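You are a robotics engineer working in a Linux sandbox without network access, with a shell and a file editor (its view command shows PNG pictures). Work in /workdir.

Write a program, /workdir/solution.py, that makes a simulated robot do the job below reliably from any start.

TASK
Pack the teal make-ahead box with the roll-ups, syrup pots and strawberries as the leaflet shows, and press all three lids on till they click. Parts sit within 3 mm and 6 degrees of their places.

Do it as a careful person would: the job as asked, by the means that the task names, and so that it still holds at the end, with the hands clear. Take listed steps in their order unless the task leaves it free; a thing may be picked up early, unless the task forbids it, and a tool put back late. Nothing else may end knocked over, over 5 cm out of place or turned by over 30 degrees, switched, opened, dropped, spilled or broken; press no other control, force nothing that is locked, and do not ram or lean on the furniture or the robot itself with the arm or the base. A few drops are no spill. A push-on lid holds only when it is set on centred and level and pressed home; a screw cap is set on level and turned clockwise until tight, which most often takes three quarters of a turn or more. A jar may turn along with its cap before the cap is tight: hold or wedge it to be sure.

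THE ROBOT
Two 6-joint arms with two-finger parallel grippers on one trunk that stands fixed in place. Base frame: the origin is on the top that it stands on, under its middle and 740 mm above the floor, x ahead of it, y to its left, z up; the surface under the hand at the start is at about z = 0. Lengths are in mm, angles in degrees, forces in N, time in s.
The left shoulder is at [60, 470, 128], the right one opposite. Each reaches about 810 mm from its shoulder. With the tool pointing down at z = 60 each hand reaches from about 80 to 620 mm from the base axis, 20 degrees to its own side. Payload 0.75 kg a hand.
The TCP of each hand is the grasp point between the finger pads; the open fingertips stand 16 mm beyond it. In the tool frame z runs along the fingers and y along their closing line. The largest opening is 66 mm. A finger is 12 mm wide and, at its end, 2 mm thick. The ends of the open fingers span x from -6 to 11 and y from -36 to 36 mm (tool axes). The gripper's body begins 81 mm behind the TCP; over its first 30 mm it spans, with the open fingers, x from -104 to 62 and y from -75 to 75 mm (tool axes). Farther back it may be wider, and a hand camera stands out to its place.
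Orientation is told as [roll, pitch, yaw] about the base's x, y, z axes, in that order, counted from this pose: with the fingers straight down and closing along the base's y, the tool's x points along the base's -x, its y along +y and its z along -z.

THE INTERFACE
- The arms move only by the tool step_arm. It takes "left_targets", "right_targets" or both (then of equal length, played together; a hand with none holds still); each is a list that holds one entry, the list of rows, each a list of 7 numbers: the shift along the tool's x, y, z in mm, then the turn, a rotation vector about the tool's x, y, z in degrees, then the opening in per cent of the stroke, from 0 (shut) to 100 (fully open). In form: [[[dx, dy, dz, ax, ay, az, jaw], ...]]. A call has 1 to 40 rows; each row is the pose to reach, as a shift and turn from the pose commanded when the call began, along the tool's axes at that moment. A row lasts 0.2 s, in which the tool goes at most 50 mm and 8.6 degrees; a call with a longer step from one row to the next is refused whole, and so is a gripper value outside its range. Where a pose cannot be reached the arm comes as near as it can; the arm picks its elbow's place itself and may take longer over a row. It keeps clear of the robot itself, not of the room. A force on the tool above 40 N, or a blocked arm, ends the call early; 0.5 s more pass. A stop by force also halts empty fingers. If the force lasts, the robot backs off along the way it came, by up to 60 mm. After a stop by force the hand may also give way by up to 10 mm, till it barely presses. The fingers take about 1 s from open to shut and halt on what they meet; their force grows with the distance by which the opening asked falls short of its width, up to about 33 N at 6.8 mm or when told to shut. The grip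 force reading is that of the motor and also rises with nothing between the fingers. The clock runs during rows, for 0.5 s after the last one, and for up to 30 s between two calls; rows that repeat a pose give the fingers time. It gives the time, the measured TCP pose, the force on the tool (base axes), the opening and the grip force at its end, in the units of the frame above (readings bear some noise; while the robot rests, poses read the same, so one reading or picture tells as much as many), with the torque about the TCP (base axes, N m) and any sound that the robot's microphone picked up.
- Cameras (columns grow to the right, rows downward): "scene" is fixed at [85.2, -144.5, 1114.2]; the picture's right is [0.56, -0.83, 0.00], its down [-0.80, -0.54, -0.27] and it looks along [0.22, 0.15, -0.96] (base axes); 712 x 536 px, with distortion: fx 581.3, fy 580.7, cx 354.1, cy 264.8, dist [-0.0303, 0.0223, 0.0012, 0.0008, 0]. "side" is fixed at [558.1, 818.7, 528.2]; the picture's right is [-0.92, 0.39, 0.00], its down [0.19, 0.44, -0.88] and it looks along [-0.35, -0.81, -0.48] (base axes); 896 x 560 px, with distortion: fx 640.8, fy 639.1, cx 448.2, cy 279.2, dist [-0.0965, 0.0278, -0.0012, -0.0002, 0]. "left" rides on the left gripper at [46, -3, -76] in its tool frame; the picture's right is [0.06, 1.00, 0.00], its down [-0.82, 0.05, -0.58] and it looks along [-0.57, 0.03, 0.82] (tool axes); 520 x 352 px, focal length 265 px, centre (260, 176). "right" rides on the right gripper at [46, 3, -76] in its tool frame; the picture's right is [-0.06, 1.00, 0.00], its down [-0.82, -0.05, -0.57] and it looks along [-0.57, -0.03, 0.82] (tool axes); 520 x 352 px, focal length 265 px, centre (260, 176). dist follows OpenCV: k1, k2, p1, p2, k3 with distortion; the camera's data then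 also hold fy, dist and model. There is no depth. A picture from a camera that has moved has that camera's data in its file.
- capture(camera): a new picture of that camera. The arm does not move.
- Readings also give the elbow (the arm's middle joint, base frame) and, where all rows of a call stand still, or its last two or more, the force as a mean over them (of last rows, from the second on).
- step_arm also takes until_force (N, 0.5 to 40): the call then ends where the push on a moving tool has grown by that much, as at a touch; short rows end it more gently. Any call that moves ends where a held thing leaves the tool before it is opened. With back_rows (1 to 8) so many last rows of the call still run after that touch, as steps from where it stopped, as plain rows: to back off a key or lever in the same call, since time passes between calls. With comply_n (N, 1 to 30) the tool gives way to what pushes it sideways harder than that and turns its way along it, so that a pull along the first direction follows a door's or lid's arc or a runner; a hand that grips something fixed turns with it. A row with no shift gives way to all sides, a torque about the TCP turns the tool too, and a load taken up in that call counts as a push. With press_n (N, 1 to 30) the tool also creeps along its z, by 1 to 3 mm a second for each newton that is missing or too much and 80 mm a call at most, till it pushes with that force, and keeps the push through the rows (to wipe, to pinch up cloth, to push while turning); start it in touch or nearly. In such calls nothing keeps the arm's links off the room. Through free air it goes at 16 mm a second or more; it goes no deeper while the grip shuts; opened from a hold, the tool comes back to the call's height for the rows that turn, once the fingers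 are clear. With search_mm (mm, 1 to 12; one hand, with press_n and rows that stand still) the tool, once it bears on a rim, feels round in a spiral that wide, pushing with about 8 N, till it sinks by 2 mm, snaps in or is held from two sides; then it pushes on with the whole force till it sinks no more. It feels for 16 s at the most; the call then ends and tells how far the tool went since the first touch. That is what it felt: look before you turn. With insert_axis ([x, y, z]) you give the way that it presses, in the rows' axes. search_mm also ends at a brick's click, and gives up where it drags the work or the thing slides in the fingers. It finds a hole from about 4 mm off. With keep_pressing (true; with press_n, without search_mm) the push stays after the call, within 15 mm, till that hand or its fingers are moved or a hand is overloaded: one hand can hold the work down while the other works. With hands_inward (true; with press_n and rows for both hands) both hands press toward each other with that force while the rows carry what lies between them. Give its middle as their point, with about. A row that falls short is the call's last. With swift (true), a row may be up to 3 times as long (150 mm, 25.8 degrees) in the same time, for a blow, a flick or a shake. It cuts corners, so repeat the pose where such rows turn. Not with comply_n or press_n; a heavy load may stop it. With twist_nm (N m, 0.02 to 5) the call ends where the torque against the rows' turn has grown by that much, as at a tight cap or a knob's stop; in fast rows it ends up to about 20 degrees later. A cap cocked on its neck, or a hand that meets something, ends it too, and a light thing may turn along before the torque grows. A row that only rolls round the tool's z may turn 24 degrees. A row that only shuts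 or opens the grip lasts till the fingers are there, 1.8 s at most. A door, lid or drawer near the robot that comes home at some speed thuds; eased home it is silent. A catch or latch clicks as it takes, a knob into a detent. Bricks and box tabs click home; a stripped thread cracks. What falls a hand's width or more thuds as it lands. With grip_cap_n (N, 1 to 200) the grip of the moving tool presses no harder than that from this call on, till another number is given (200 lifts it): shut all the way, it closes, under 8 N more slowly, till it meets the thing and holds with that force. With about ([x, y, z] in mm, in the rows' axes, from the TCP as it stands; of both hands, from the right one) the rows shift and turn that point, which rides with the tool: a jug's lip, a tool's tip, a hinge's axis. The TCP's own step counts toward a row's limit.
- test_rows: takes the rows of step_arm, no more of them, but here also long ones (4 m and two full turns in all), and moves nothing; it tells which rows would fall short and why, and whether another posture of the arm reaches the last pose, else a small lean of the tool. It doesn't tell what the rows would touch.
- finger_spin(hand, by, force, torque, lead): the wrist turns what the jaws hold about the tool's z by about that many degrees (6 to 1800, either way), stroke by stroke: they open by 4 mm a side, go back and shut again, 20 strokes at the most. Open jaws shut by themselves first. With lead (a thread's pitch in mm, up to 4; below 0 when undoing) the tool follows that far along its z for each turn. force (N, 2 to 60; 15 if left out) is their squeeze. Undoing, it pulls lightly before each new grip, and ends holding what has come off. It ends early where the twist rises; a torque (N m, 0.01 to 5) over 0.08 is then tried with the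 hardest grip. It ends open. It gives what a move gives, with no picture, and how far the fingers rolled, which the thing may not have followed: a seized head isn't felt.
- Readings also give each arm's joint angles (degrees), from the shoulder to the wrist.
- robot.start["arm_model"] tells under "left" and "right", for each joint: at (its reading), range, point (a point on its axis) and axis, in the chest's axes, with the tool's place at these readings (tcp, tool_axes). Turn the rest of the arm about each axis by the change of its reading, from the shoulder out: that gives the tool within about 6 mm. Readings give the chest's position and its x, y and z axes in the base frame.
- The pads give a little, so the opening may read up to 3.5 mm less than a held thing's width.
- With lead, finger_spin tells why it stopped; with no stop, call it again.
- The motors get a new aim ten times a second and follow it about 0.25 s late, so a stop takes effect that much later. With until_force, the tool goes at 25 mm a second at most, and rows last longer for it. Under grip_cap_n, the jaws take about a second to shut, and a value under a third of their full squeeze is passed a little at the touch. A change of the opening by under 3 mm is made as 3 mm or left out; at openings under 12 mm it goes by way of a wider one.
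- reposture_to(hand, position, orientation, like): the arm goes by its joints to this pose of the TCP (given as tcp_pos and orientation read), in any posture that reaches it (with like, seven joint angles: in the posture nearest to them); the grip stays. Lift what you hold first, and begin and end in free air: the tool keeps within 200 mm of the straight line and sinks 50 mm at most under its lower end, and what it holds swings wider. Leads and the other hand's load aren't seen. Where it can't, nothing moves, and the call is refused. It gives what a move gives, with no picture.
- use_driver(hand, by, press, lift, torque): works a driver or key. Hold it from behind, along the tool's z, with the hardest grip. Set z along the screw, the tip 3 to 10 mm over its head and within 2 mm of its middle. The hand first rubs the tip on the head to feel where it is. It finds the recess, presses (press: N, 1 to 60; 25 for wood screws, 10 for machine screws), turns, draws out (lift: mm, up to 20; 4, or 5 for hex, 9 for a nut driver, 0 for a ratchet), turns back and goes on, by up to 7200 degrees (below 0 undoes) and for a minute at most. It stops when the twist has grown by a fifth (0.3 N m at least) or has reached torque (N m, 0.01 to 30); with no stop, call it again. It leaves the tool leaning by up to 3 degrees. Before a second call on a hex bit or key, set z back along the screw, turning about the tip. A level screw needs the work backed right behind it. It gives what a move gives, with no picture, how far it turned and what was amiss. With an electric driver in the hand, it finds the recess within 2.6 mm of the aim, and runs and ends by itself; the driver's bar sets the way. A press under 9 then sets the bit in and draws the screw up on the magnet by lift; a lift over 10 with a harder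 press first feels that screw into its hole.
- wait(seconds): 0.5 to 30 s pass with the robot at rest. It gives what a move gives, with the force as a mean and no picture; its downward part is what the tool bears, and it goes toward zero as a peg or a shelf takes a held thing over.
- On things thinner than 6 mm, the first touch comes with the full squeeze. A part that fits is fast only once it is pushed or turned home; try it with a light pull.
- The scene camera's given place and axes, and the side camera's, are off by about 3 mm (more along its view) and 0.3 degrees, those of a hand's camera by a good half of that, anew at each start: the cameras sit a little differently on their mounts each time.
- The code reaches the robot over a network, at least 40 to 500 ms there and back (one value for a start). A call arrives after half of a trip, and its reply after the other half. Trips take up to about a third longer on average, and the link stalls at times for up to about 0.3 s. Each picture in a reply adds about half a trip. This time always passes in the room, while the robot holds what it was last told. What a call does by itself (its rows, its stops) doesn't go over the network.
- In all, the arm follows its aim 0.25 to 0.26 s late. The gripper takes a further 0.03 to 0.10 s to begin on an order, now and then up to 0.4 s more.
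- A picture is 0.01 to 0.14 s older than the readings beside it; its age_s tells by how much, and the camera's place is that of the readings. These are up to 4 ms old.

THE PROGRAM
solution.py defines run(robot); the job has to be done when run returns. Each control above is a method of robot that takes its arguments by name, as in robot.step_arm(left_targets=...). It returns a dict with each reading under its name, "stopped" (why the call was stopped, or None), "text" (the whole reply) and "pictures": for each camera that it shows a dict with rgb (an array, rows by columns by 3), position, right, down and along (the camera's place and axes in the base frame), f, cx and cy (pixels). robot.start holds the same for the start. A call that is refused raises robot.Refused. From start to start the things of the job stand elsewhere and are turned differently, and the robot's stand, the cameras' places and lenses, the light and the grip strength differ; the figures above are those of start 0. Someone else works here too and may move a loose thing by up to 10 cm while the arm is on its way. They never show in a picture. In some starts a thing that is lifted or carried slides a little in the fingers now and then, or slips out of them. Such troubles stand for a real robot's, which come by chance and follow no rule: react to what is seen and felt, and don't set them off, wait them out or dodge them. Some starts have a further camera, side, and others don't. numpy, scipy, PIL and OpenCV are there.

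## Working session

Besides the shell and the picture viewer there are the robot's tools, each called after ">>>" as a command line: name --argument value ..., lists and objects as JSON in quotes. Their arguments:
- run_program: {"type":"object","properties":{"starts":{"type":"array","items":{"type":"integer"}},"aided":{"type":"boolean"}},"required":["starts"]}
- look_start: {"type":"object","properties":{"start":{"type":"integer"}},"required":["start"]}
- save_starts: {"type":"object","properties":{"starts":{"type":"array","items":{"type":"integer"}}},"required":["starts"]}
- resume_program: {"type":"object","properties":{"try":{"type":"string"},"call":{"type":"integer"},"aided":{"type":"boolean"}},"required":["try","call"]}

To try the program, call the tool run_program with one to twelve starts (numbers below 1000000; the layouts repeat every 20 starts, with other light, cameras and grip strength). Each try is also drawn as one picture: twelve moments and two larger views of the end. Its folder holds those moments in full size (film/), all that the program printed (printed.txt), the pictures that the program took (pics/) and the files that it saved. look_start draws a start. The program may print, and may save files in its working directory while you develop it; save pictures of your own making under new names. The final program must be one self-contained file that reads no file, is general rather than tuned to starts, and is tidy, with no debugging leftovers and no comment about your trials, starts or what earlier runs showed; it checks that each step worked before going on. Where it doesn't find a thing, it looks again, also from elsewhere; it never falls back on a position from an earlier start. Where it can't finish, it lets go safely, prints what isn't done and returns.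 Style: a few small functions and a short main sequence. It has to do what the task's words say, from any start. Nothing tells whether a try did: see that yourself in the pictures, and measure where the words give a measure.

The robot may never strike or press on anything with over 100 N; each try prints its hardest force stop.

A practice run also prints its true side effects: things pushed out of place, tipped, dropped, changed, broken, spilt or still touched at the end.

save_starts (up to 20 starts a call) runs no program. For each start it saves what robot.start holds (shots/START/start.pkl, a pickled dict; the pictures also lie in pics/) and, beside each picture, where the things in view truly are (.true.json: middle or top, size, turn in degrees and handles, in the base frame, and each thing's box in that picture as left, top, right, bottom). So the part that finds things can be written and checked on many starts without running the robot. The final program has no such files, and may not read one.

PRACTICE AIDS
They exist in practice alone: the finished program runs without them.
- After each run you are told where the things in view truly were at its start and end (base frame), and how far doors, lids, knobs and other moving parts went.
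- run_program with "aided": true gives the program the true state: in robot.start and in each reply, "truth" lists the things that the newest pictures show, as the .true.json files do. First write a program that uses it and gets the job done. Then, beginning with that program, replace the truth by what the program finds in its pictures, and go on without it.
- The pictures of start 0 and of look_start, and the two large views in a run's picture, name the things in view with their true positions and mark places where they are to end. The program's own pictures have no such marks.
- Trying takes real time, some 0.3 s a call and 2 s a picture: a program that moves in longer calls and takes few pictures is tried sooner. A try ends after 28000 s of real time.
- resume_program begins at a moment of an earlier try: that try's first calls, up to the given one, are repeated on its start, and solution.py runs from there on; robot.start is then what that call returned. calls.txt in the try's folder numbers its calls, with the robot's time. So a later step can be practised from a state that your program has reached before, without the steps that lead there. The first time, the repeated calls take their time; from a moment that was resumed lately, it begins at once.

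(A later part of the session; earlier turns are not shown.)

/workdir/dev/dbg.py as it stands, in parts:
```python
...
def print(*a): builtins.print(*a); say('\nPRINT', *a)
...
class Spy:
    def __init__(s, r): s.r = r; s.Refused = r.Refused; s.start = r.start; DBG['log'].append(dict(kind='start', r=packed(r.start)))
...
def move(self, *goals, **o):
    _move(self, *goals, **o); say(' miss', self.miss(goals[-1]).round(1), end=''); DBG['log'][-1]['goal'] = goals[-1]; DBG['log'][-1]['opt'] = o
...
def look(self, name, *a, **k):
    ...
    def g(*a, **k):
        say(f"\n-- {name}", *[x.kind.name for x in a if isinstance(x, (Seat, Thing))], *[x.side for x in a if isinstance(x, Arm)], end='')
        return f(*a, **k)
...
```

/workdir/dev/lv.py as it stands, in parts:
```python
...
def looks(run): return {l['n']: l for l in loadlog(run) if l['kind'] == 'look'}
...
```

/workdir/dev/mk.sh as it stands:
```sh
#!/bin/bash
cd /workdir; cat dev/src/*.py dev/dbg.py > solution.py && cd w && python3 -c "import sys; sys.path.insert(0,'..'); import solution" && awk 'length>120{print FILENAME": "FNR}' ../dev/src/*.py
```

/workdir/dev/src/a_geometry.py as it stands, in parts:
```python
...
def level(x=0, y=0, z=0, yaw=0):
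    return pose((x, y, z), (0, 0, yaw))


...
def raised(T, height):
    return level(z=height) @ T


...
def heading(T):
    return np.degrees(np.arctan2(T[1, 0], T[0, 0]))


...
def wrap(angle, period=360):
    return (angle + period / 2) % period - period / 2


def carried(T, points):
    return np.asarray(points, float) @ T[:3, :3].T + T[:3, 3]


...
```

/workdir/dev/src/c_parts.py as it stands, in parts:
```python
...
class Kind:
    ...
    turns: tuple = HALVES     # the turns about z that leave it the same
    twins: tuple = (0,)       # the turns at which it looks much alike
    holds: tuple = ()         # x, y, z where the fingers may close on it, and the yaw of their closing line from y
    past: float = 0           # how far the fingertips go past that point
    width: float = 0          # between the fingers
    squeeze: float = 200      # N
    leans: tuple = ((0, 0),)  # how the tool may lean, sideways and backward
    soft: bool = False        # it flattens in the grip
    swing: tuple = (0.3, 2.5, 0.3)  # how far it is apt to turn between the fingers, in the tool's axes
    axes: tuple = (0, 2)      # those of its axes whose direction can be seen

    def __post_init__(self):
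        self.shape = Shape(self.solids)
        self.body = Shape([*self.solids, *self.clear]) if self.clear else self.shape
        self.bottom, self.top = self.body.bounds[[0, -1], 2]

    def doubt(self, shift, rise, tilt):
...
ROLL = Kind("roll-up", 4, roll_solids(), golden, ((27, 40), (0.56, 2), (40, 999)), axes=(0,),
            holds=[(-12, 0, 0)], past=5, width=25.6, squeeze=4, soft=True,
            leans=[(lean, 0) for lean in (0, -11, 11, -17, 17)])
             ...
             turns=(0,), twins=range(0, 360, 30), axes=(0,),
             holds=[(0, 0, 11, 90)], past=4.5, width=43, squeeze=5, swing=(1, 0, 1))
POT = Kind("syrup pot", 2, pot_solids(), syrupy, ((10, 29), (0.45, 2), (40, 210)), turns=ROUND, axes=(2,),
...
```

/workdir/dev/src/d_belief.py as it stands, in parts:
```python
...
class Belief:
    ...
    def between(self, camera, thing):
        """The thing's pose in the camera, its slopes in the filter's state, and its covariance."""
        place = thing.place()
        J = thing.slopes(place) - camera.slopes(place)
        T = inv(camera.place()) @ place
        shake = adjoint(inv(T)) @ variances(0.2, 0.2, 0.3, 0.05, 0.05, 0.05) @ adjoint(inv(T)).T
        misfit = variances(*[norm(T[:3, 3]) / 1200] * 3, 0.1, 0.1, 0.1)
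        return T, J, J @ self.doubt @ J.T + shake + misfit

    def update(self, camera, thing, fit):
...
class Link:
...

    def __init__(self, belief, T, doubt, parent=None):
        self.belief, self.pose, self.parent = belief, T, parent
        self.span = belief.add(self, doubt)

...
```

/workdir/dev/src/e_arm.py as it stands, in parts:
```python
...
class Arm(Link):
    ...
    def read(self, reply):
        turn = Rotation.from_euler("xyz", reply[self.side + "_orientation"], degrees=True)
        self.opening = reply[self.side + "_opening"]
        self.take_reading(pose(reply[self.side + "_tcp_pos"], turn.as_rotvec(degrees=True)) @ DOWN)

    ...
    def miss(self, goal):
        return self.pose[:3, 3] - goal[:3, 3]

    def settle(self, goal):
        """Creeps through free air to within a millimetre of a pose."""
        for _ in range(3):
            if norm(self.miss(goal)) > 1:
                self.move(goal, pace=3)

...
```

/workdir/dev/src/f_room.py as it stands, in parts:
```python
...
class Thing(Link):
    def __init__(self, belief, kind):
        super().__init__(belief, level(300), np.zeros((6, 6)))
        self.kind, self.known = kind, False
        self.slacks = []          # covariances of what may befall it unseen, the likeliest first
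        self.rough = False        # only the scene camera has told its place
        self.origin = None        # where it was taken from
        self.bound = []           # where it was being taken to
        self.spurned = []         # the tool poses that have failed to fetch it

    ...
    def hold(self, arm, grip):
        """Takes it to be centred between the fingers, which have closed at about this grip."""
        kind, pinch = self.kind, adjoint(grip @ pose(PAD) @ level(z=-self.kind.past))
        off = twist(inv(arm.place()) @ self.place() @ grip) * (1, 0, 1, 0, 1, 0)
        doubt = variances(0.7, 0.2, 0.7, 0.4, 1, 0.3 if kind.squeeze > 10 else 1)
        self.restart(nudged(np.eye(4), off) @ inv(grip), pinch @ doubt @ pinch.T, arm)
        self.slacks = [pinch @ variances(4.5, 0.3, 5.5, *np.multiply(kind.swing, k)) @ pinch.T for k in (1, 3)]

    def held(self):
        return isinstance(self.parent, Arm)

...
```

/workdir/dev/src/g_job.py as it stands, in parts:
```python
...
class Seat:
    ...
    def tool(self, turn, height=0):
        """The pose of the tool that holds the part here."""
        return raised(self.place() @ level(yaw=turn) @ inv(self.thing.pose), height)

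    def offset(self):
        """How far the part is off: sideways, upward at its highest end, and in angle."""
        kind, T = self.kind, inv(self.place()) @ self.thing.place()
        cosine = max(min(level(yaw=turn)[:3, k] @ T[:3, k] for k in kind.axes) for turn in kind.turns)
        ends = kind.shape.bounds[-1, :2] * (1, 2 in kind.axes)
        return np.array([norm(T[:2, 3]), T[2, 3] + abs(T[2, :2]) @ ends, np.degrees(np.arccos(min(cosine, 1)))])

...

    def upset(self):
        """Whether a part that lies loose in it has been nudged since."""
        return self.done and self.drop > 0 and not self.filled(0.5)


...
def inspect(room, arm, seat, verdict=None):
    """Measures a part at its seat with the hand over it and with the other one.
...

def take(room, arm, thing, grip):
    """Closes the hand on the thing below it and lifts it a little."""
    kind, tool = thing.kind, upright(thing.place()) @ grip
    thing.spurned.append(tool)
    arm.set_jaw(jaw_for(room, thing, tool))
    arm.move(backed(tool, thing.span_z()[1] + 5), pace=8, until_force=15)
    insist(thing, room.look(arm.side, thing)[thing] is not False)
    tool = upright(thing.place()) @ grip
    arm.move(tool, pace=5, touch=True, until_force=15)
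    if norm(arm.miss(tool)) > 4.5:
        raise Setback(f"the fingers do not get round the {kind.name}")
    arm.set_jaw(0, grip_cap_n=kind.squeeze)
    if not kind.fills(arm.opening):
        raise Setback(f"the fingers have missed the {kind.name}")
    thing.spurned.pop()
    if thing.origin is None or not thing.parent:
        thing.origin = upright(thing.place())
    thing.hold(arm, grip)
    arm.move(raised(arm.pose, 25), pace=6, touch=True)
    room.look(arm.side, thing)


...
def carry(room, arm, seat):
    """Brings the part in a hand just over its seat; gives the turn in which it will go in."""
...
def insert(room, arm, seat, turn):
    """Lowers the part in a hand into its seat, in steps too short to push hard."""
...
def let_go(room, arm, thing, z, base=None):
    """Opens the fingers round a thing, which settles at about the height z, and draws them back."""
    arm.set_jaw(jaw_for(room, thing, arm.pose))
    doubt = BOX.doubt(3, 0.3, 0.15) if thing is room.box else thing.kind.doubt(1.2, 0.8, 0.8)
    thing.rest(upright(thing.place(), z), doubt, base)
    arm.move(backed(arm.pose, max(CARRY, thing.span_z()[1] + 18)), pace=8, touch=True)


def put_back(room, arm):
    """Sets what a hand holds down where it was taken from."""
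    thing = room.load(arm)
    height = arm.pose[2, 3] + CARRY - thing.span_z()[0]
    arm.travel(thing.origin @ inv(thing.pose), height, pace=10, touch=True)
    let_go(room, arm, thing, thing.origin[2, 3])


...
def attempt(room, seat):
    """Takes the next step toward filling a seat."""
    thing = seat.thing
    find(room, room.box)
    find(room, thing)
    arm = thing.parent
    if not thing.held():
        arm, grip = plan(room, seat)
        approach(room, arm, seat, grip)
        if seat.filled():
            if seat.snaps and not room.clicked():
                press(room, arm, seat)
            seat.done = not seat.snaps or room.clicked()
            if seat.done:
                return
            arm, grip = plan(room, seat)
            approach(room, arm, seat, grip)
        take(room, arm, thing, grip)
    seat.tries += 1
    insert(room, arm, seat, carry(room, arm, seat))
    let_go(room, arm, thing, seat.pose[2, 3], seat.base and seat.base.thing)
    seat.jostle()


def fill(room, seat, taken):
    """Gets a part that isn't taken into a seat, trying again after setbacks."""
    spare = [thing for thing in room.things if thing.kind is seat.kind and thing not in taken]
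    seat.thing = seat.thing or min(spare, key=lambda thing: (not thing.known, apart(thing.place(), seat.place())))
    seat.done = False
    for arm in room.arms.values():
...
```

```bash
cd /workdir && python3 dev/lv.py 024_start13 177,178,180,182 2 1.5 && cat dev/lv.py | head -40
```

```text
"""lv.py RUN n,n,n cols scale [raw] [crop=x,y,w,h]  : overlays of logged looks (turned upright)"""
import sys, pickle, glob
import numpy as np, cv2
np.set_printoptions(precision=2, suppress=True, linewidth=220)
for f in sorted(glob.glob('/workdir/dev/src/*.py')): exec(compile(open(f).read(), f, 'exec'))
KIND = {k.name: k for k in list(globals().values()) if isinstance(k, Kind)}
def loadlog(run): return pickle.load(open(glob.glob(f'/workdir/runs/{run}*/log.pkl')[0], 'rb'))
def looks(run): return {l['n']: l for l in loadlog(run) if l['kind'] == 'look'}
def picture(l): return {**l['pic'], 'rgb': cv2.imdecode(l['png'], 1)[:, :, ::-1].copy()}
def tile(ims, cols, out='/workdir/w/s.png'):
    ims = list(ims); h = max(i.shape[0] for i in ims); w = max(i.shape[1] for i in ims)
    ims = [np.pad(i, ((0, h - i.shape[0]), (0, w - i.shape[1]), (0, 0))) for i in ims]
    while len(ims) % cols: ims.append(np.zeros_like(ims[0]))
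    cv2.imwrite(out, np.vstack([np.hstack(ims[i:i + cols]) for i in range(0, len(ims), cols)]))
def coversof(l):
    back = inv(l['cam']); c = [(KIND[n].shape, back @ T, .7) for n, T, *_ in l['things']]
    return c + [(Shape(both_fingers(FINGER, a[1]) + HAND, 3), back @ a[0], 1.) for a in l['arms'].values()]
def overlay(l, scale=1.5, raw=False, gamma=.8, crop=None):
    v = View(picture(l)); src = picture(l)['rgb'] if l['name'] != 'scene' else v.image
    im = cv2.resize((255 * np.clip(src / 255, 0, 1) ** gamma).astype(np.uint8)[:, :, ::-1], None, fx=scale, fy=scale, interpolation=cv2.INTER_CUBIC)
    if not raw:
        cov = coversof(l); oks = [t[3] for t in l['things']] + ['f', 'f']
        for k, (sh, T, _) in enumerate(cov):
            o = Outline(v, sh, T, cov[:k] + cov[k + 1:]); col = {True: (0, 255, 0), False: (0, 0, 255), None: (255, 128, 0), 'f': (255, 0, 255)}[oks[k] if oks[k] in (None, 'f') else bool(oks[k])]
            for p in o.pixels: cv2.circle(im, tuple(np.round(((p + .5) * scale - .5) * 4).astype(int)), 3, col, -1, shift=2)
    if l['name'] != 'scene': im = im[::-1, ::-1].copy()
    if crop: x, y, w, h = (int(c * scale) for c in crop); im = im[y:y + h, x:x + w].copy()
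    cv2.putText(im, f"{l['n']} {l['name']}", (5, 20), 0, .7, (0, 255, 255), 2)
    return im
if __name__ == '__main__':
    L = looks(sys.argv[1]); ns = [n for part in sys.argv[2].split(',') for n in range(int(part.split('-')[0]), int(part.split('-')[-1]) + 1)]
    crop = [list(map(int, a[5:].split(','))) for a in sys.argv if a.startswith('crop=')]; g = [float(a[2:]) for a in sys.argv if a.startswith('g=')]
    tile([overlay(L[n], float(sys.argv[4]), 'raw' in sys.argv, g[0] if g else .8, crop[0] if crop else None) for n in ns if n in L], int(sys.argv[3]))
```

View /workdir/w/s.png

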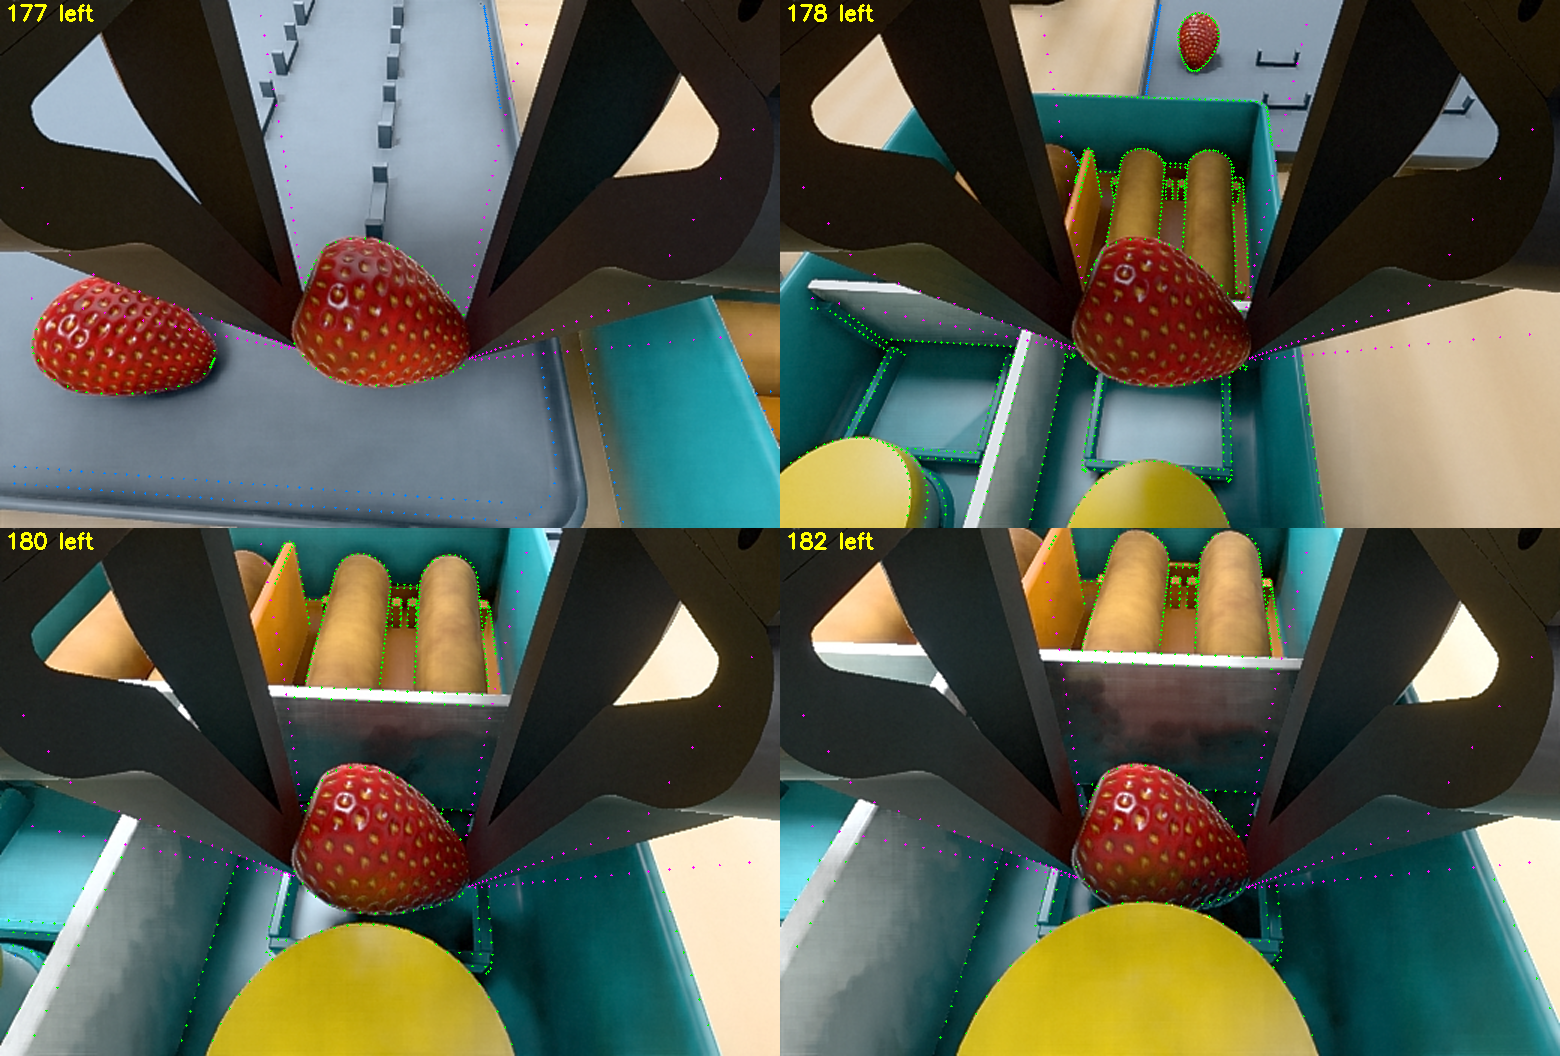

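```bash
cd /workdir && cat > dev/settle.py <<'EOF'
import sys,re,glob
for pat in sys.argv[1:]:
  for d in sorted(glob.glob(f'/workdir/runs/{pat}*/trace.txt')):
    L=open(d).read().split('\n'); out=[]
    for i,l in enumerate(L):
        if l.startswith('-- let_go') and any(k in l for k in('rack ','roll-up ','strawberry ')):
            j=i-1; m=[]
            while L[j].startswith('  #'): m.insert(0,L[j].split('miss')[-1].strip()); j-=1
            while not L[j].startswith('  #'): j-=1
            if m: out.append(l.split()[2][:5]+' '+L[j].split('miss')[-1].strip()+' -> '+' '.join(m))
    print(d.split('/')[-2]); print('\n'.join('   '+re.sub(' +',' ',o) for o in out))
EOF
python3 dev/settle.py 024
```

```text
024_start11
   rack [ 0.7 0.2 -1.3] -> [-0.4 0.2 -2.2] [-0.4 0.2 -0.7] [-0. -0.4 -0.2] [ 0. -0.3 -0.6] [ 0.7 0.7 -1. ] [ 0.3 0.3 -0.1] [ 0.6 0.8 -0.7] [ 0.1 0.3 -1. ] [-0.1 0.1 0.3]
   rack [-0.1 0. -0.1] -> [-0.5 0.1 0.2] [-0.7 0.9 0.8] [-0.5 0.2 0.7] [-0.8 0.8 1.2] [-0.3 0.2 0.8] [-0.8 0.9 -0.3] [ 0.2 -1. 0. ]
   roll- [ 0.2 -0.3 1.3] -> [-0.4 -0.6 -0.9] [-0.2 0. -0.5]
   roll- [-1.4 -0.9 -0.1] -> [-1.2 -0.5 -0.5] [-1. -0.3 -0.6] [ 0.1 -0.7 1.4]
   roll- [-0.9 -0.3 -1.7] -> [-0.1 -0.4 -1.7] [ 0.3 -0.9 0.2]
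   straw [ 0.8 -0.2 -0.8] -> [-0.1 -0.8 -1.3] [ 0.5 0. -1.1] [-0. -0.3 1.5]
   straw [ 2. -2.3 0.5] -> [ 1. -1.9 0.4] [1.6 0.3 0.2] [0.5 0.9 0.2]
024_start13
   rack [-0.2 -0.4 -0.5] -> [-0.3 -0. -0.3] [-0.4 0.1 -0.5] [-0. -0.7 -0.7] [-0.1 0. -0. ] [-0.4 0.1 -0.6] [ 0.1 -0.6 0.1] [ 0.1 -0.8 -0.1]
   roll- [ 0.1 -0.2 -0. ] -> [-0.6 0.8 -1.1] [-0.6 -0.2 0.2]
   roll- [ 0.5 -0.6 0.6] -> [ 0.6 0. -0.7]
   roll- [0.5 0.1 0.6] -> [ 0.1 0.3 -0.1]
   roll- [ 0.6 -0.4 0.5] -> [-0.5 -0.6 -0.4]
   straw [-0. -0.3 0.1] -> [-1.2 1.6 -1.3] [ 0.1 -2.3 2.8] [ 0.7 -1.1 1.4]
024_start17
   rack [-0.4 -0.2 0.5] -> [-0.7 0.1 -0.3] [-0.5 -0.2 -0. ] [-0.2 -0.6 -0. ] [-0.3 -0.6 0.2] [-0.3 -0. 0.3] [-0.4 0.1 0.3] [-0.1 -0.5 0.2]
   roll- [ 1.3 0.1 -0.1] -> [ 1.2 0.5 -0.4] [ 0.3 0.8 -0.5]
   roll- [-0.1 0.9 -1.4] -> [ 0.2 1.2 -1.5] [ 1.1 -0.7 1.9] [ 0.9 -0.3 0.5]
   roll- [ 1.1 -0.2 -0.3] -> [ 0.9 -0.5 -0.5] [ 0.3 0.2 -0.8]
   roll- [ 0.4 -0.1 -0.7] -> [ 1.1 0.5 -1.1] [-0.8 -0.1 0.8] [-0.5 -0.7 0.8]
   straw [ 0.7 0.1 -0. ] -> [0.1 0.2 0.7]
024_start3
   rack [-0.4 -0.3 0.1] -> [-0.2 -0.2 0.9] [ 0. -0.9 1. ] [ 0.1 -1.3 0.7] [-0.1 -0.6 1.2] [-0.2 -1.1 1.1] [-0.2 -0.5 -0.2] [-0.3 -0.3 -0.7]
   roll- [0. 0.7 0.8] -> [ 0.8 0.5 -0.4] [-0.5 -0. -1. ] [ 0.1 -0.2 1.1]
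   roll- [ 0.6 -0.3 2.6] -> [ 0.6 -0.4 2.4] [ 0.8 -0.7 2.1] [ 0.8 -0.7 1.9]
   roll- [-0.9 0.7 1.1] -> [-0.7 -0.1 1.6] [-0.4 0.1 -0.2]
   straw [ 1.1 1.3 -2.2] -> [ 1. 0. -0.9] [ 1.2 0.2 -0.5] [ 0.3 -0.3 0.8]
```

```bash
cd /workdir && cat > /tmp/e3.py <<'EOF'
import sys; sys.path.insert(0,'/workdir/dev'); from ed import *
sub('c_', "    swing: tuple = (0.3", "    vague: float = 0          # the share by which its size may seem to differ\n    swing: tuple = (0.3")
sub('c_', "width=25.6, squeeze=4, soft=True,", "width=25.6, squeeze=4, soft=True, vague=0.015,")
sub('c_', "width=43, squeeze=5, swing=(1, 0, 1))", "width=43, squeeze=5, swing=(1, 0, 1), vague=0.025,\n             leans=[(0, lean) for lean in (0, -10, 10)])")
sub('d_', '''        return T, J, J @ self.doubt @ J.T + shake + misfit
''', '''        misfit[:3, :3] += np.outer(inv(T)[:3, 3], inv(T)[:3, 3]) * thing.vague ** 2
        return T, J, J @ self.doubt @ J.T + shake + misfit
''')
sub('d_', '''    def __init__(self, belief, T, doubt, parent=None):
        self.belief, self.pose, self.parent = belief, T, parent
''', '''    def __init__(self, belief, T, doubt, parent=None, vague=0):
        self.belief, self.pose, self.parent, self.vague = belief, T, parent, vague
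''')
sub('f_', "super().__init__(belief, level(300), np.zeros((6, 6)))", "super().__init__(belief, level(300), np.zeros((6, 6)), vague=kind.vague)")
sub('e_', "            if norm(self.miss(goal)) > 1:\n", "            if norm(self.miss(goal) * (1, 1, 0.5)) > 1:\n")
sub('g_', '''def take(room, arm, thing, grip):
    """Closes the hand on the thing below it and lifts it a little."""''', '''def grasp(room, arm, thing, grip):
    """Closes the hand on the thing below it."""''')
sub('g_', '''    thing.hold(arm, grip)
    arm.move(raised(arm.pose, 25), pace=6, touch=True)
    room.look(arm.side, thing)
''', '''    thing.hold(arm, grip)
''')
sub('g_', '''def put_back(room, arm):''', '''def shift(room, arm, seat, grip):
    """Moves a part that lies loose in its seat to its place, the fingers no deeper than when they let it go."""
    grasp(room, arm, seat.thing, raised(grip, seat.drop))
    turn = min(seat.kind.turns, key=lambda turn: abs(wrap(heading(seat.tool(turn)) - heading(arm.pose))))
    arm.move(seat.tool(turn, 1.5), pace=2, touch=True)
    inspect(room, arm, seat)
    arm.settle(seat.tool(turn, 1.5))


def put_back(room, arm):''')
sub('g_', '''    def upset(self):''', '''    def nearly_filled(self):
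        return self.drop > 0 and (self.offset() < (15, 4, 35)).all()

    def upset(self):''')
cut('g_', "        take(room, arm, thing, grip)\n", "    let_go(room, arm, thing, seat.pose", '''    seat.tries += 1
    if thing.held():
        insert(room, arm, seat, carry(room, arm, seat))
    elif seat.nearly_filled():
        shift(room, arm, seat, grip)
    else:
        grasp(room, arm, thing, grip)
        arm.move(raised(arm.pose, 25), pace=6, touch=True)
        room.look(arm.side, thing)
        insert(room, arm, seat, carry(room, arm, seat))
''')
sub('dbg.py', "'take', ", "'grasp', 'shift', ")
EOF
python3 /tmp/e3.py && dev/mk.sh; sed -n '/^def attempt/,/^def fill/p' dev/src/g_job.py
```

```text
def attempt(room, seat):
    """Takes the next step toward filling a seat."""
    thing = seat.thing
    find(room, room.box)
    find(room, thing)
    arm = thing.parent
    if not thing.held():
        arm, grip = plan(room, seat)
        approach(room, arm, seat, grip)
        if seat.filled():
            if seat.snaps and not room.clicked():
                press(room, arm, seat)
            seat.done = not seat.snaps or room.clicked()
            if seat.done:
                return
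            arm, grip = plan(room, seat)
            approach(room, arm, seat, grip)
    seat.tries += 1
    if thing.held():
        insert(room, arm, seat, carry(room, arm, seat))
    elif seat.nearly_filled():
        shift(room, arm, seat, grip)
    else:
        grasp(room, arm, thing, grip)
        arm.move(raised(arm.pose, 25), pace=6, touch=True)
        room.look(arm.side, thing)
        insert(room, arm, seat, carry(room, arm, seat))
    let_go(room, arm, thing, seat.pose[2, 3], seat.base and seat.base.thing)
    seat.jostle()


def fill(room, seat, taken):
```

```bash
cd /workdir && cat > /tmp/e4.py <<'EOF'
import sys; sys.path.insert(0,'/workdir/dev'); from ed import *
sub('g_', "    seat.tries += 1\n", "    seat.tries = min(seat.tries + 1, 4)\n")
EOF
python3 /tmp/e4.py && dev/mk.sh
cat > dev/score.py <<'EOF'
"""score.py RUNPREFIX: end errors of the parts in the box's frame, from the last truth of an aided run"""
import sys; a=sys.argv[1:]; sys.argv=['x']; exec(open('/workdir/dev/lv.py').read().split("if __name__")[0])
G={'long divider':[(9,0,90)],'short divider':[(61.5,0,0)],'roll-up rack':[(-54,0,0)],'french toast roll-up':[(-54,y,0) for y in (64.15,-64.15,26.1,-26.1)],'syrup pot':[(83.5,47,None),(83.5,-47,None)],
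   'syrup pot lid':[(83.5,47,None),(83.5,-47,None)],'garnish strawberry':[(36.8,47,90),(36.8,-47,90)],'make-ahead box lid':[(0,0,0)]}
for pat in a:
  for f in sorted(glob.glob(f'/workdir/runs/{pat}*/log.pkl')):
    run=f.split('/')[-2]; L=[l for l in looks(run).values() if l['truth'] and any(t['name']=='make-ahead box' for t in l['truth'])]
    if not L: continue
    l=max(L[-6:],key=lambda l:len(l['truth'])); b=[t for t in l['truth'] if t['name']=='make-ahead box'][0]; B=inv(level(*b['centre'],b['yaw'])); s=''
    for n,gs in G.items():
        s+=' '+n.split()[-1][:5]+':'
        for t in l['truth']:
            if t['name']==n:
                p=carried(B,t['centre']); g=min(gs,key=lambda g:norm(p[:2]-g[:2])); e=norm(p[:2]-g[:2]); y=0 if g[2] is None else wrap(t['yaw']-b['yaw']-g[2],180)
                s+=' %.1f'%e+('/%.0f°'%y if abs(y)>3.5 else '')+('!' if e>2.7 or abs(y)>5.5 else '')
    print(run,s)
EOF
python3 dev/score.py 024
```

```text
024_start11  divid: 1.0 divid: 1.5 rack: 1.4 roll-: 2.3 2.1 1.5 2.1 pot: 1.8 1.8 lid: 1.8 1.8 straw: 2.1/4° 0.8/4° lid: 2.0
024_start13  divid: 1.0 divid: 1.5 rack: 2.0 roll-: 2.1 2.1 1.3 1.2 pot: 1.5 0.5 lid: 0.5 1.5 straw: 278.2/-90°! 11.5! lid: 401.6!
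024_start17  divid: 1.0 divid: 1.1 rack: 1.4 roll-: 3.2! 2.2 2.3 1.3 pot: 1.1 1.1 lid: 1.1 1.1 straw: 1.6 1.2/4° lid: 2.8!
024_start3  divid: 0.0 divid: 0.5 rack: 1.0 roll-: 1.5 1.5 1.3 2.2 pot: 1.8 1.1 lid: 0.5 1.8 straw: 1.0 1.6 lid: 0.0
```

>>> run_program --starts '[4,5,6,8,9,10,14,15]' --aided true

```text
start 4: the program ran to its end; ended at 901 s after 580 calls; force stops 0; side effects: none; picture: runs/025_start4/film.png
truly, at the start (base frame, mm): make-ahead box middle [337.0, -18.0, 28.0], turned -92.0 degrees; long divider middle [283.0, -260.0, 27.0], turned -90.0 degrees; short divider middle [243.0, -225.0, 27.0], turned -90.0 degrees; roll-up rack middle [399.0, 349.0, 25.0], turned -87.0 degrees; french toast roll-up middle [484.0, 225.0, 22.0], turned -90.0 degrees; french toast roll-up middle [428.0, 225.0, 22.0], turned -90.0 degrees; french toast roll-up middle [372.0, 225.0, 22.0], turned -90.0 degrees; french toast roll-up middle [316.0, 225.0, 22.0], turned -90.0 degrees; syrup pot middle [269.0, 432.0, 21.0], turned 171.0 degrees; garnish strawberry middle [253.0, 260.0, 21.0], turned -90.0 degrees; syrup pot middle [260.0, 335.0, 21.0], turned -90.0 degrees; garnish strawberry middle [253.0, 185.0, 21.0], turned -90.0 degrees; syrup pot lid middle [109.0, -269.0, 5.0], turned -92.0 degrees; syrup pot lid middle [255.0, -425.0, 9.0], turned -90.0 degrees; make-ahead box lid middle [415.0, -315.0, 18.0], turned -90.0 degrees; roll-up tray middle [365.0, 295.0, 9.0], turned -90.0 degrees
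truly, at the end (base frame, mm): make-ahead box middle [187.0, 3.0, 28.0], turned -90.0 degrees; long divider middle [187.0, -5.0, 27.0], turned 0.0 degrees; short divider middle [187.0, -58.0, 27.0], turned -90.0 degrees; roll-up rack middle [188.0, 56.0, 24.0], turned -90.0 degrees; french toast roll-up middle [214.0, 57.0, 21.0], turned -90.0 degrees; french toast roll-up middle [162.0, 57.0, 21.0], turned -90.0 degrees; french toast roll-up middle [252.0, 56.0, 21.0], turned -91.0 degrees; french toast roll-up middle [124.0, 57.0, 21.0], turned -90.0 degrees; syrup pot middle [141.0, -79.0, 21.0], turned 97.0 degrees; garnish strawberry middle [141.0, -33.0, 20.0], turned 3.0 degrees; syrup pot middle [234.0, -80.0, 21.0], turned -45.0 degrees; garnish strawberry middle [234.0, -33.0, 20.0], turned 2.0 degrees; syrup pot lid middle [234.0, -80.0, 36.0], turned -77.0 degrees; syrup pot lid middle [141.0, -79.0, 36.0], turned -30.0 degrees; make-ahead box lid middle [187.0, 3.0, 63.0], turned -90.0 degrees; box lid tray middle [365.0, -315.0, 8.0], turned -90.0 degrees
Setback: the pot lid is not where it was
The box is packed and its three lids have clicked.

start 5: the program ran to its end; ended at 1002 s after 670 calls; force stops 0; side effects: none; picture: runs/025_start5/film.png
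truly, at the start (base frame, mm): make-ahead box middle [294.0, -12.0, 28.0], turned -5.0 degrees; long divider middle [283.0, -260.0, 27.0], turned -90.0 degrees; short divider middle [243.0, -225.0, 27.0], turned -90.0 degrees; roll-up rack middle [410.0, 380.0, 24.0], turned -90.0 degrees; french toast roll-up middle [485.0, 254.0, 22.0], turned 108.0 degrees; french toast roll-up middle [430.0, 225.0, 22.0], turned -90.0 degrees; french toast roll-up middle [374.0, 225.0, 22.0], turned -90.0 degrees; french toast roll-up middle [318.0, 225.0, 22.0], turned -90.0 degrees; syrup pot middle [260.0, 410.0, 21.0], turned -90.0 degrees; garnish strawberry middle [253.0, 260.0, 21.0], turned -90.0 degrees; syrup pot middle [260.0, 335.0, 21.0], turned -90.0 degrees; garnish strawberry middle [253.0, 185.0, 21.0], turned -90.0 degrees; syrup pot lid middle [112.0, -308.0, 5.0], turned -100.0 degrees; syrup pot lid middle [255.0, -425.0, 9.0], turned -90.0 degrees; make-ahead box lid middle [415.0, -315.0, 18.0], turned -90.0 degrees; roll-up tray middle [365.0, 295.0, 9.0], turned -90.0 degrees
truly, at the end (base frame, mm): make-ahead box middle [200.0, 10.0, 28.0], turned -90.0 degrees; long divider middle [200.0, 2.0, 27.0], turned 0.0 degrees; short divider middle [200.0, -50.0, 27.0], turned -90.0 degrees; roll-up rack middle [199.0, 64.0, 24.0], turned -89.0 degrees; french toast roll-up middle [226.0, 64.0, 21.0], turned 91.0 degrees; french toast roll-up middle [174.0, 63.0, 21.0], turned -90.0 degrees; french toast roll-up middle [263.0, 66.0, 21.0], turned -89.0 degrees; french toast roll-up middle [134.0, 63.0, 21.0], turned -89.0 degrees; syrup pot middle [249.0, -71.0, 21.0], turned -33.0 degrees; garnish strawberry middle [154.0, -27.0, 20.0], turned 4.0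 degrees; syrup pot middle [155.0, -72.0, 21.0], turned -135.0 degrees; garnish strawberry middle [247.0, -26.0, 20.0], turned 4.0 degrees; syrup pot lid middle [249.0, -71.0, 35.0], turned -69.0 degrees; syrup pot lid middle [155.0, -72.0, 36.0], turned -34.0 degrees; make-ahead box lid middle [200.0, 10.0, 63.0], turned -90.0 degrees; box lid tray middle [365.0, -315.0, 8.0], turned -90.0 degrees
Setback: the box is not where it was
Setback: the box is not where it was
Setback: the box is not where it was
Setback: the box is not where it was
Setback: the box is not where it was
Setback: the box is not where it was
Setback: the box is not where it was
Setback: the box is not where it was
Setback: the box is not where it was
Stopped: the box lid could not be put in place
Not done: box lid

start 6: the program ran to its end; ended at 1179 s after 589 calls; force stops 0; side effects: none; picture: runs/025_start6/film.png
truly, at the start (base frame, mm): make-ahead box middle [367.0, -14.0, 28.0], turned -90.0 degrees; long divider middle [112.0, -264.0, 23.0], turned -69.0 degrees; short divider middle [243.0, -225.0, 27.0], turned -90.0 degrees; roll-up rack middle [392.0, 386.0, 24.0], turned -86.0 degrees; french toast roll-up middle [475.0, 236.0, 22.0], turned -86.0 degrees; french toast roll-up middle [419.0, 232.0, 22.0], turned -87.0 degrees; french toast roll-up middle [363.0, 229.0, 22.0], turned -86.0 degrees; french toast roll-up middle [307.0, 225.0, 22.0], turned -87.0 degrees; syrup pot middle [240.0, 406.0, 21.0], turned -86.0 degrees; garnish strawberry middle [242.0, 256.0, 21.0], turned -86.0 degrees; syrup pot middle [264.0, 330.0, 21.0], turned -148.0 degrees; garnish strawberry middle [247.0, 181.0, 21.0], turned -86.0 degrees; syrup pot lid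 middle [245.0, -345.0, 9.0], turned -90.0 degrees; syrup pot lid middle [272.0, -441.0, 9.0], turned -143.0 degrees; make-ahead box lid middle [415.0, -315.0, 18.0], turned -90.0 degrees; roll-up tray middle [352.0, 298.0, 9.0], turned -86.0 degrees
truly, at the end (base frame, mm): make-ahead box middle [198.0, -1.0, 28.0], turned -89.0 degrees; long divider middle [198.0, -9.0, 27.0], turned -179.0 degrees; short divider middle [199.0, -61.0, 27.0], turned -90.0 degrees; roll-up rack middle [198.0, 53.0, 24.0], turned -89.0 degrees; french toast roll-up middle [223.0, 55.0, 21.0], turned -89.0 degrees; french toast roll-up middle [171.0, 53.0, 21.0], turned -89.0 degrees; french toast roll-up middle [261.0, 53.0, 21.0], turned -89.0 degrees; french toast roll-up middle [134.0, 52.0, 21.0], turned -88.0 degrees; syrup pot middle [153.0, -85.0, 21.0], turned -146.0 degrees; garnish strawberry middle [152.0, -39.0, 20.0], turned 4.0 degrees; syrup pot middle [245.0, -83.0, 21.0], turned -87.0 degrees; garnish strawberry middle [246.0, -39.0, 20.0], turned 4.0 degrees; syrup pot lid middle [245.0, -83.0, 36.0], turned -28.0 degrees; syrup pot lid middle [153.0, -84.0, 36.0], turned -113.0 degrees; make-ahead box lid middle [198.0, -1.0, 62.0], turned -89.0 degrees; box lid tray middle [365.0, -315.0, 8.0], turned -90.0 degrees
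The box is packed and its three lids have clicked.

start 8: the program ran to its end; ended at 968 s after 579 calls; force stops 0; side effects: none; picture: runs/025_start8/film.png
truly, at the start (base frame, mm): make-ahead box middle [363.0, -12.0, 28.0], turned -23.0 degrees; long divider middle [283.0, -260.0, 27.0], turned -90.0 degrees; short divider middle [243.0, -225.0, 27.0], turned -90.0 degrees; roll-up rack middle [410.0, 380.0, 24.0], turned -90.0 degrees; french toast roll-up middle [484.0, 225.0, 22.0], turned -90.0 degrees; french toast roll-up middle [428.0, 225.0, 22.0], turned -90.0 degrees; french toast roll-up middle [372.0, 225.0, 22.0], turned -90.0 degrees; french toast roll-up middle [316.0, 225.0, 22.0], turned -90.0 degrees; syrup pot middle [260.0, 410.0, 21.0], turned -90.0 degrees; garnish strawberry middle [253.0, 260.0, 21.0], turned -90.0 degrees; syrup pot middle [260.0, 335.0, 21.0], turned -90.0 degrees; garnish strawberry middle [253.0, 185.0, 21.0], turned -90.0 degrees; syrup pot lid middle [54.0, -272.0, 5.0], turned 47.0 degrees; syrup pot lid middle [255.0, -425.0, 9.0], turned -90.0 degrees; make-ahead box lid middle [415.0, -315.0, 18.0], turned -90.0 degrees; roll-up tray middle [365.0, 295.0, 9.0], turned -90.0 degrees
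truly, at the end (base frame, mm): make-ahead box middle [187.0, 6.0, 28.0], turned -90.0 degrees; long divider middle [188.0, -3.0, 27.0], turned 0.0 degrees; short divider middle [187.0, -54.0, 27.0], turned -90.0 degrees; roll-up rack middle [187.0, 59.0, 24.0], turned -90.0 degrees; french toast roll-up middle [213.0, 60.0, 21.0], turned -90.0 degrees; french toast roll-up middle [160.0, 60.0, 21.0], turned -90.0 degrees; french toast roll-up middle [249.0, 59.0, 21.0], turned -90.0 degrees; french toast roll-up middle [122.0, 59.0, 21.0], turned -90.0 degrees; syrup pot middle [140.0, -76.0, 21.0], turned -149.0 degrees; garnish strawberry middle [142.0, -31.0, 20.0], turned 2.0 degrees; syrup pot middle [235.0, -76.0, 21.0], turned -33.0 degrees; garnish strawberry middle [233.0, -31.0, 20.0], turned 3.0 degrees; syrup pot lid middle [235.0, -76.0, 35.0], turned 29.0 degrees; syrup pot lid middle [140.0, -76.0, 36.0], turned -45.0 degrees; make-ahead box lid middle [187.0, 6.0, 62.0], turned -90.0 degrees; box lid tray middle [365.0, -315.0, 8.0], turned -90.0 degrees
The box is packed and its three lids have clicked.

start 9: the program ran to its end; ended at 919 s after 560 calls; force stops 0; side effects: none; picture: runs/025_start9/film.png
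truly, at the start (base frame, mm): make-ahead box middle [328.0, 100.0, 28.0], turned -89.0 degrees; long divider middle [283.0, -160.0, 27.0], turned -90.0 degrees; short divider middle [243.0, -125.0, 27.0], turned -90.0 degrees; roll-up rack middle [418.0, 449.0, 25.0], turned -97.0 degrees; french toast roll-up middle [484.0, 325.0, 22.0], turned -90.0 degrees; french toast roll-up middle [428.0, 325.0, 22.0], turned -90.0 degrees; french toast roll-up middle [372.0, 325.0, 22.0], turned -90.0 degrees; french toast roll-up middle [316.0, 325.0, 22.0], turned -90.0 degrees; syrup pot middle [260.0, 510.0, 21.0], turned -90.0 degrees; garnish strawberry middle [253.0, 360.0, 21.0], turned -90.0 degrees; syrup pot middle [260.0, 435.0, 21.0], turned -90.0 degrees; garnish strawberry middle [253.0, 285.0, 21.0], turned -90.0 degrees; syrup pot lid middle [140.0, -298.0, 5.0], turned -79.0 degrees; syrup pot lid middle [255.0, -325.0, 9.0], turned -90.0 degrees; make-ahead box lid middle [415.0, -215.0, 18.0], turned -90.0 degrees; roll-up tray middle [365.0, 395.0, 9.0], turned -90.0 degrees
truly, at the end (base frame, mm): make-ahead box middle [197.0, 82.0, 28.0], turned -90.0 degrees; long divider middle [197.0, 74.0, 27.0], turned 0.0 degrees; short divider middle [196.0, 21.0, 27.0], turned -90.0 degrees; roll-up rack middle [199.0, 136.0, 24.0], turned 89.0 degrees; french toast roll-up middle [173.0, 137.0, 21.0], turned -91.0 degrees; french toast roll-up middle [224.0, 137.0, 21.0], turned -91.0 degrees; french toast roll-up middle [134.0, 137.0, 21.0], turned -90.0 degrees; french toast roll-up middle [263.0, 136.0, 21.0], turned -91.0 degrees; syrup pot middle [150.0, 1.0, 21.0], turned 180.0 degrees; garnish strawberry middle [151.0, 47.0, 20.0], turned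 2.0 degrees; syrup pot middle [243.0, 0.0, 21.0], turned -146.0 degrees; garnish strawberry middle [243.0, 45.0, 20.0], turned 2.0 degrees; syrup pot lid middle [244.0, 0.0, 36.0], turned -20.0 degrees; syrup pot lid middle [150.0, 1.0, 36.0], turned -46.0 degrees; make-ahead box lid middle [197.0, 82.0, 62.0], turned 90.0 degrees; roll-up tray middle [365.0, 395.0, 9.0], turned -90.0 degrees
Setback: stopped in row 6 (left hand): the held thing left the tool; the commanded pose is now the measured one
The box is packed and its three lids have clicked.

start 10: the program ran to its end; ended at 860 s after 581 calls; force stops 0; side effects: none; picture: runs/025_start10/film.png
truly, at the start (base frame, mm): make-ahead box middle [344.0, 45.0, 28.0], turned -88.0 degrees; long divider middle [283.0, -210.0, 27.0], turned -90.0 degrees; short divider middle [243.0, -175.0, 27.0], turned -90.0 degrees; roll-up rack middle [410.0, 430.0, 24.0], turned -90.0 degrees; french toast roll-up middle [484.0, 275.0, 22.0], turned -90.0 degrees; french toast roll-up middle [428.0, 275.0, 22.0], turned -90.0 degrees; french toast roll-up middle [372.0, 275.0, 22.0], turned -90.0 degrees; french toast roll-up middle [316.0, 275.0, 22.0], turned -90.0 degrees; syrup pot middle [260.0, 460.0, 21.0], turned -90.0 degrees; garnish strawberry middle [253.0, 310.0, 21.0], turned -90.0 degrees; syrup pot middle [260.0, 385.0, 21.0], turned -90.0 degrees; garnish strawberry middle [253.0, 235.0, 21.0], turned -90.0 degrees; syrup pot lid middle [68.0, -238.0, 5.0], turned 120.0 degrees; syrup pot lid middle [249.0, -389.0, 9.0], turned 156.0 degrees; make-ahead box lid middle [415.0, -265.0, 18.0], turned -90.0 degrees; roll-up tray middle [365.0, 345.0, 9.0], turned -90.0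 degrees
truly, at the end (base frame, mm): make-ahead box middle [200.0, 37.0, 28.0], turned -89.0 degrees; long divider middle [200.0, 29.0, 27.0], turned 1.0 degrees; short divider middle [200.0, -24.0, 27.0], turned -89.0 degrees; roll-up rack middle [198.0, 89.0, 24.0], turned -90.0 degrees; french toast roll-up middle [224.0, 90.0, 21.0], turned -89.0 degrees; french toast roll-up middle [172.0, 91.0, 21.0], turned -90.0 degrees; french toast roll-up middle [263.0, 92.0, 21.0], turned -90.0 degrees; french toast roll-up middle [134.0, 90.0, 21.0], turned -89.0 degrees; syrup pot middle [154.0, -45.0, 21.0], turned -168.0 degrees; garnish strawberry middle [154.0, 1.0, 20.0], turned 4.0 degrees; syrup pot middle [248.0, -45.0, 21.0], turned -135.0 degrees; garnish strawberry middle [247.0, 2.0, 20.0], turned 3.0 degrees; syrup pot lid middle [248.0, -45.0, 36.0], turned 120.0 degrees; syrup pot lid middle [154.0, -45.0, 35.0], turned -174.0 degrees; make-ahead box lid middle [200.0, 37.0, 63.0], turned -89.0 degrees; roll-up tray middle [365.0, 345.0, 9.0], turned -90.0 degrees
Setback: the box lid is not where it was
The box is packed and its three lids have clicked.

start 14: the program ran to its end; ended at 1280 s after 729 calls; force stops 0; side effects: none; picture: runs/025_start14/film.png
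truly, at the start (base frame, mm): make-ahead box middle [345.0, 90.0, 28.0], turned -90.0 degrees; long divider middle [283.0, -160.0, 27.0], turned -90.0 degrees; short divider middle [243.0, -125.0, 27.0], turned -90.0 degrees; roll-up rack middle [410.0, 480.0, 24.0], turned -90.0 degrees; french toast roll-up middle [484.0, 325.0, 22.0], turned -90.0 degrees; french toast roll-up middle [428.0, 325.0, 22.0], turned -90.0 degrees; french toast roll-up middle [372.0, 325.0, 22.0], turned -90.0 degrees; french toast roll-up middle [316.0, 325.0, 22.0], turned -90.0 degrees; syrup pot middle [260.0, 510.0, 21.0], turned -90.0 degrees; garnish strawberry middle [253.0, 360.0, 21.0], turned -90.0 degrees; syrup pot middle [260.0, 435.0, 21.0], turned -90.0 degrees; garnish strawberry middle [253.0, 285.0, 21.0], turned -90.0 degrees; syrup pot lid middle [74.0, -246.0, 5.0], turned 179.0 degrees; syrup pot lid middle [255.0, -325.0, 9.0], turned -90.0 degrees; make-ahead box lid middle [415.0, -215.0, 18.0], turned -90.0 degrees; roll-up tray middle [365.0, 395.0, 9.0], turned -90.0 degrees
truly, at the end (base frame, mm): make-ahead box middle [194.0, 89.0, 28.0], turned -90.0 degrees; long divider middle [194.0, 81.0, 27.0], turned 0.0 degrees; short divider middle [195.0, 28.0, 27.0], turned -90.0 degrees; roll-up rack middle [193.0, 143.0, 24.0], turned -90.0 degrees; french toast roll-up middle [219.0, 144.0, 21.0], turned -90.0 degrees; french toast roll-up middle [166.0, 142.0, 21.0], turned -90.0 degrees; french toast roll-up middle [258.0, 143.0, 21.0], turned -90.0 degrees; french toast roll-up middle [129.0, 142.0, 21.0], turned -90.0 degrees; syrup pot middle [242.0, 6.0, 21.0], turned -166.0 degrees; garnish strawberry middle [147.0, 51.0, 20.0], turned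 4.0 degrees; syrup pot middle [148.0, 6.0, 21.0], turned -147.0 degrees; garnish strawberry middle [241.0, 52.0, 20.0], turned 3.0 degrees; syrup pot lid middle [242.0, 6.0, 36.0], turned -180.0 degrees; syrup pot lid middle [148.0, 6.0, 35.0], turned -45.0 degrees; make-ahead box lid middle [194.0, 89.0, 63.0], turned 90.0 degrees; roll-up tray middle [365.0, 395.0, 9.0], turned -90.0 degrees
Setback: stopped in row 5 (left hand): the held thing left the tool; the commanded pose is now the measured one
Setback: the rack is not where it was
Setback: the rack is not where it was
Setback: the rack is not where it was
Setback: the rack is not where it was
Setback: the box is not where it was
Setback: the box is not where it was
Setback: the box is not where it was
Stopped: the box is nowhere to be seen
Not done: box lid

start 15: the program ran to its end; ended at 1168 s after 565 calls; force stops 0; side effects: none; picture: runs/025_start15/film.png
truly, at the start (base frame, mm): make-ahead box middle [336.0, -10.0, 28.0], turned -84.0 degrees; long divider middle [283.0, -260.0, 27.0], turned -90.0 degrees; short divider middle [243.0, -225.0, 27.0], turned -90.0 degrees; roll-up rack middle [410.0, 380.0, 24.0], turned -90.0 degrees; french toast roll-up middle [484.0, 225.0, 22.0], turned -90.0 degrees; french toast roll-up middle [428.0, 225.0, 22.0], turned -90.0 degrees; french toast roll-up middle [372.0, 225.0, 22.0], turned -90.0 degrees; french toast roll-up middle [316.0, 225.0, 22.0], turned -90.0 degrees; syrup pot middle [254.0, 420.0, 21.0], turned -49.0 degrees; garnish strawberry middle [253.0, 260.0, 21.0], turned -90.0 degrees; syrup pot middle [260.0, 335.0, 21.0], turned -90.0 degrees; garnish strawberry middle [253.0, 185.0, 21.0], turned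 -90.0 degrees; syrup pot lid middle [132.0, -354.0, 5.0], turned 161.0 degrees; syrup pot lid middle [255.0, -425.0, 9.0], turned -90.0 degrees; make-ahead box lid middle [415.0, -315.0, 18.0], turned -90.0 degrees; roll-up tray middle [365.0, 295.0, 9.0], turned -90.0 degrees
truly, at the end (base frame, mm): make-ahead box middle [186.0, -7.0, 28.0], turned -91.0 degrees; long divider middle [185.0, -15.0, 27.0], turned 179.0 degrees; short divider middle [186.0, -67.0, 27.0], turned -90.0 degrees; roll-up rack middle [186.0, 47.0, 24.0], turned -91.0 degrees; french toast roll-up middle [211.0, 47.0, 21.0], turned -91.0 degrees; french toast roll-up middle [159.0, 48.0, 21.0], turned -91.0 degrees; french toast roll-up middle [250.0, 47.0, 21.0], turned -91.0 degrees; french toast roll-up middle [121.0, 47.0, 21.0], turned -91.0 degrees; syrup pot middle [139.0, -89.0, 21.0], turned -112.0 degrees; garnish strawberry middle [139.0, -43.0, 20.0], turned 2.0 degrees; syrup pot middle [231.0, -91.0, 21.0], turned -47.0 degrees; garnish strawberry middle [232.0, -44.0, 20.0], turned 0.0 degrees; syrup pot lid middle [231.0, -91.0, 36.0], turned -155.0 degrees; syrup pot lid middle [139.0, -89.0, 36.0], turned -30.0 degrees; make-ahead box lid middle [186.0, -7.0, 62.0], turned -91.0 degrees; box lid tray middle [365.0, -315.0, 8.0], turned -90.0 degrees
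Setback: the syrup pot is not where it was
The box is packed and its three lids have clicked.
```

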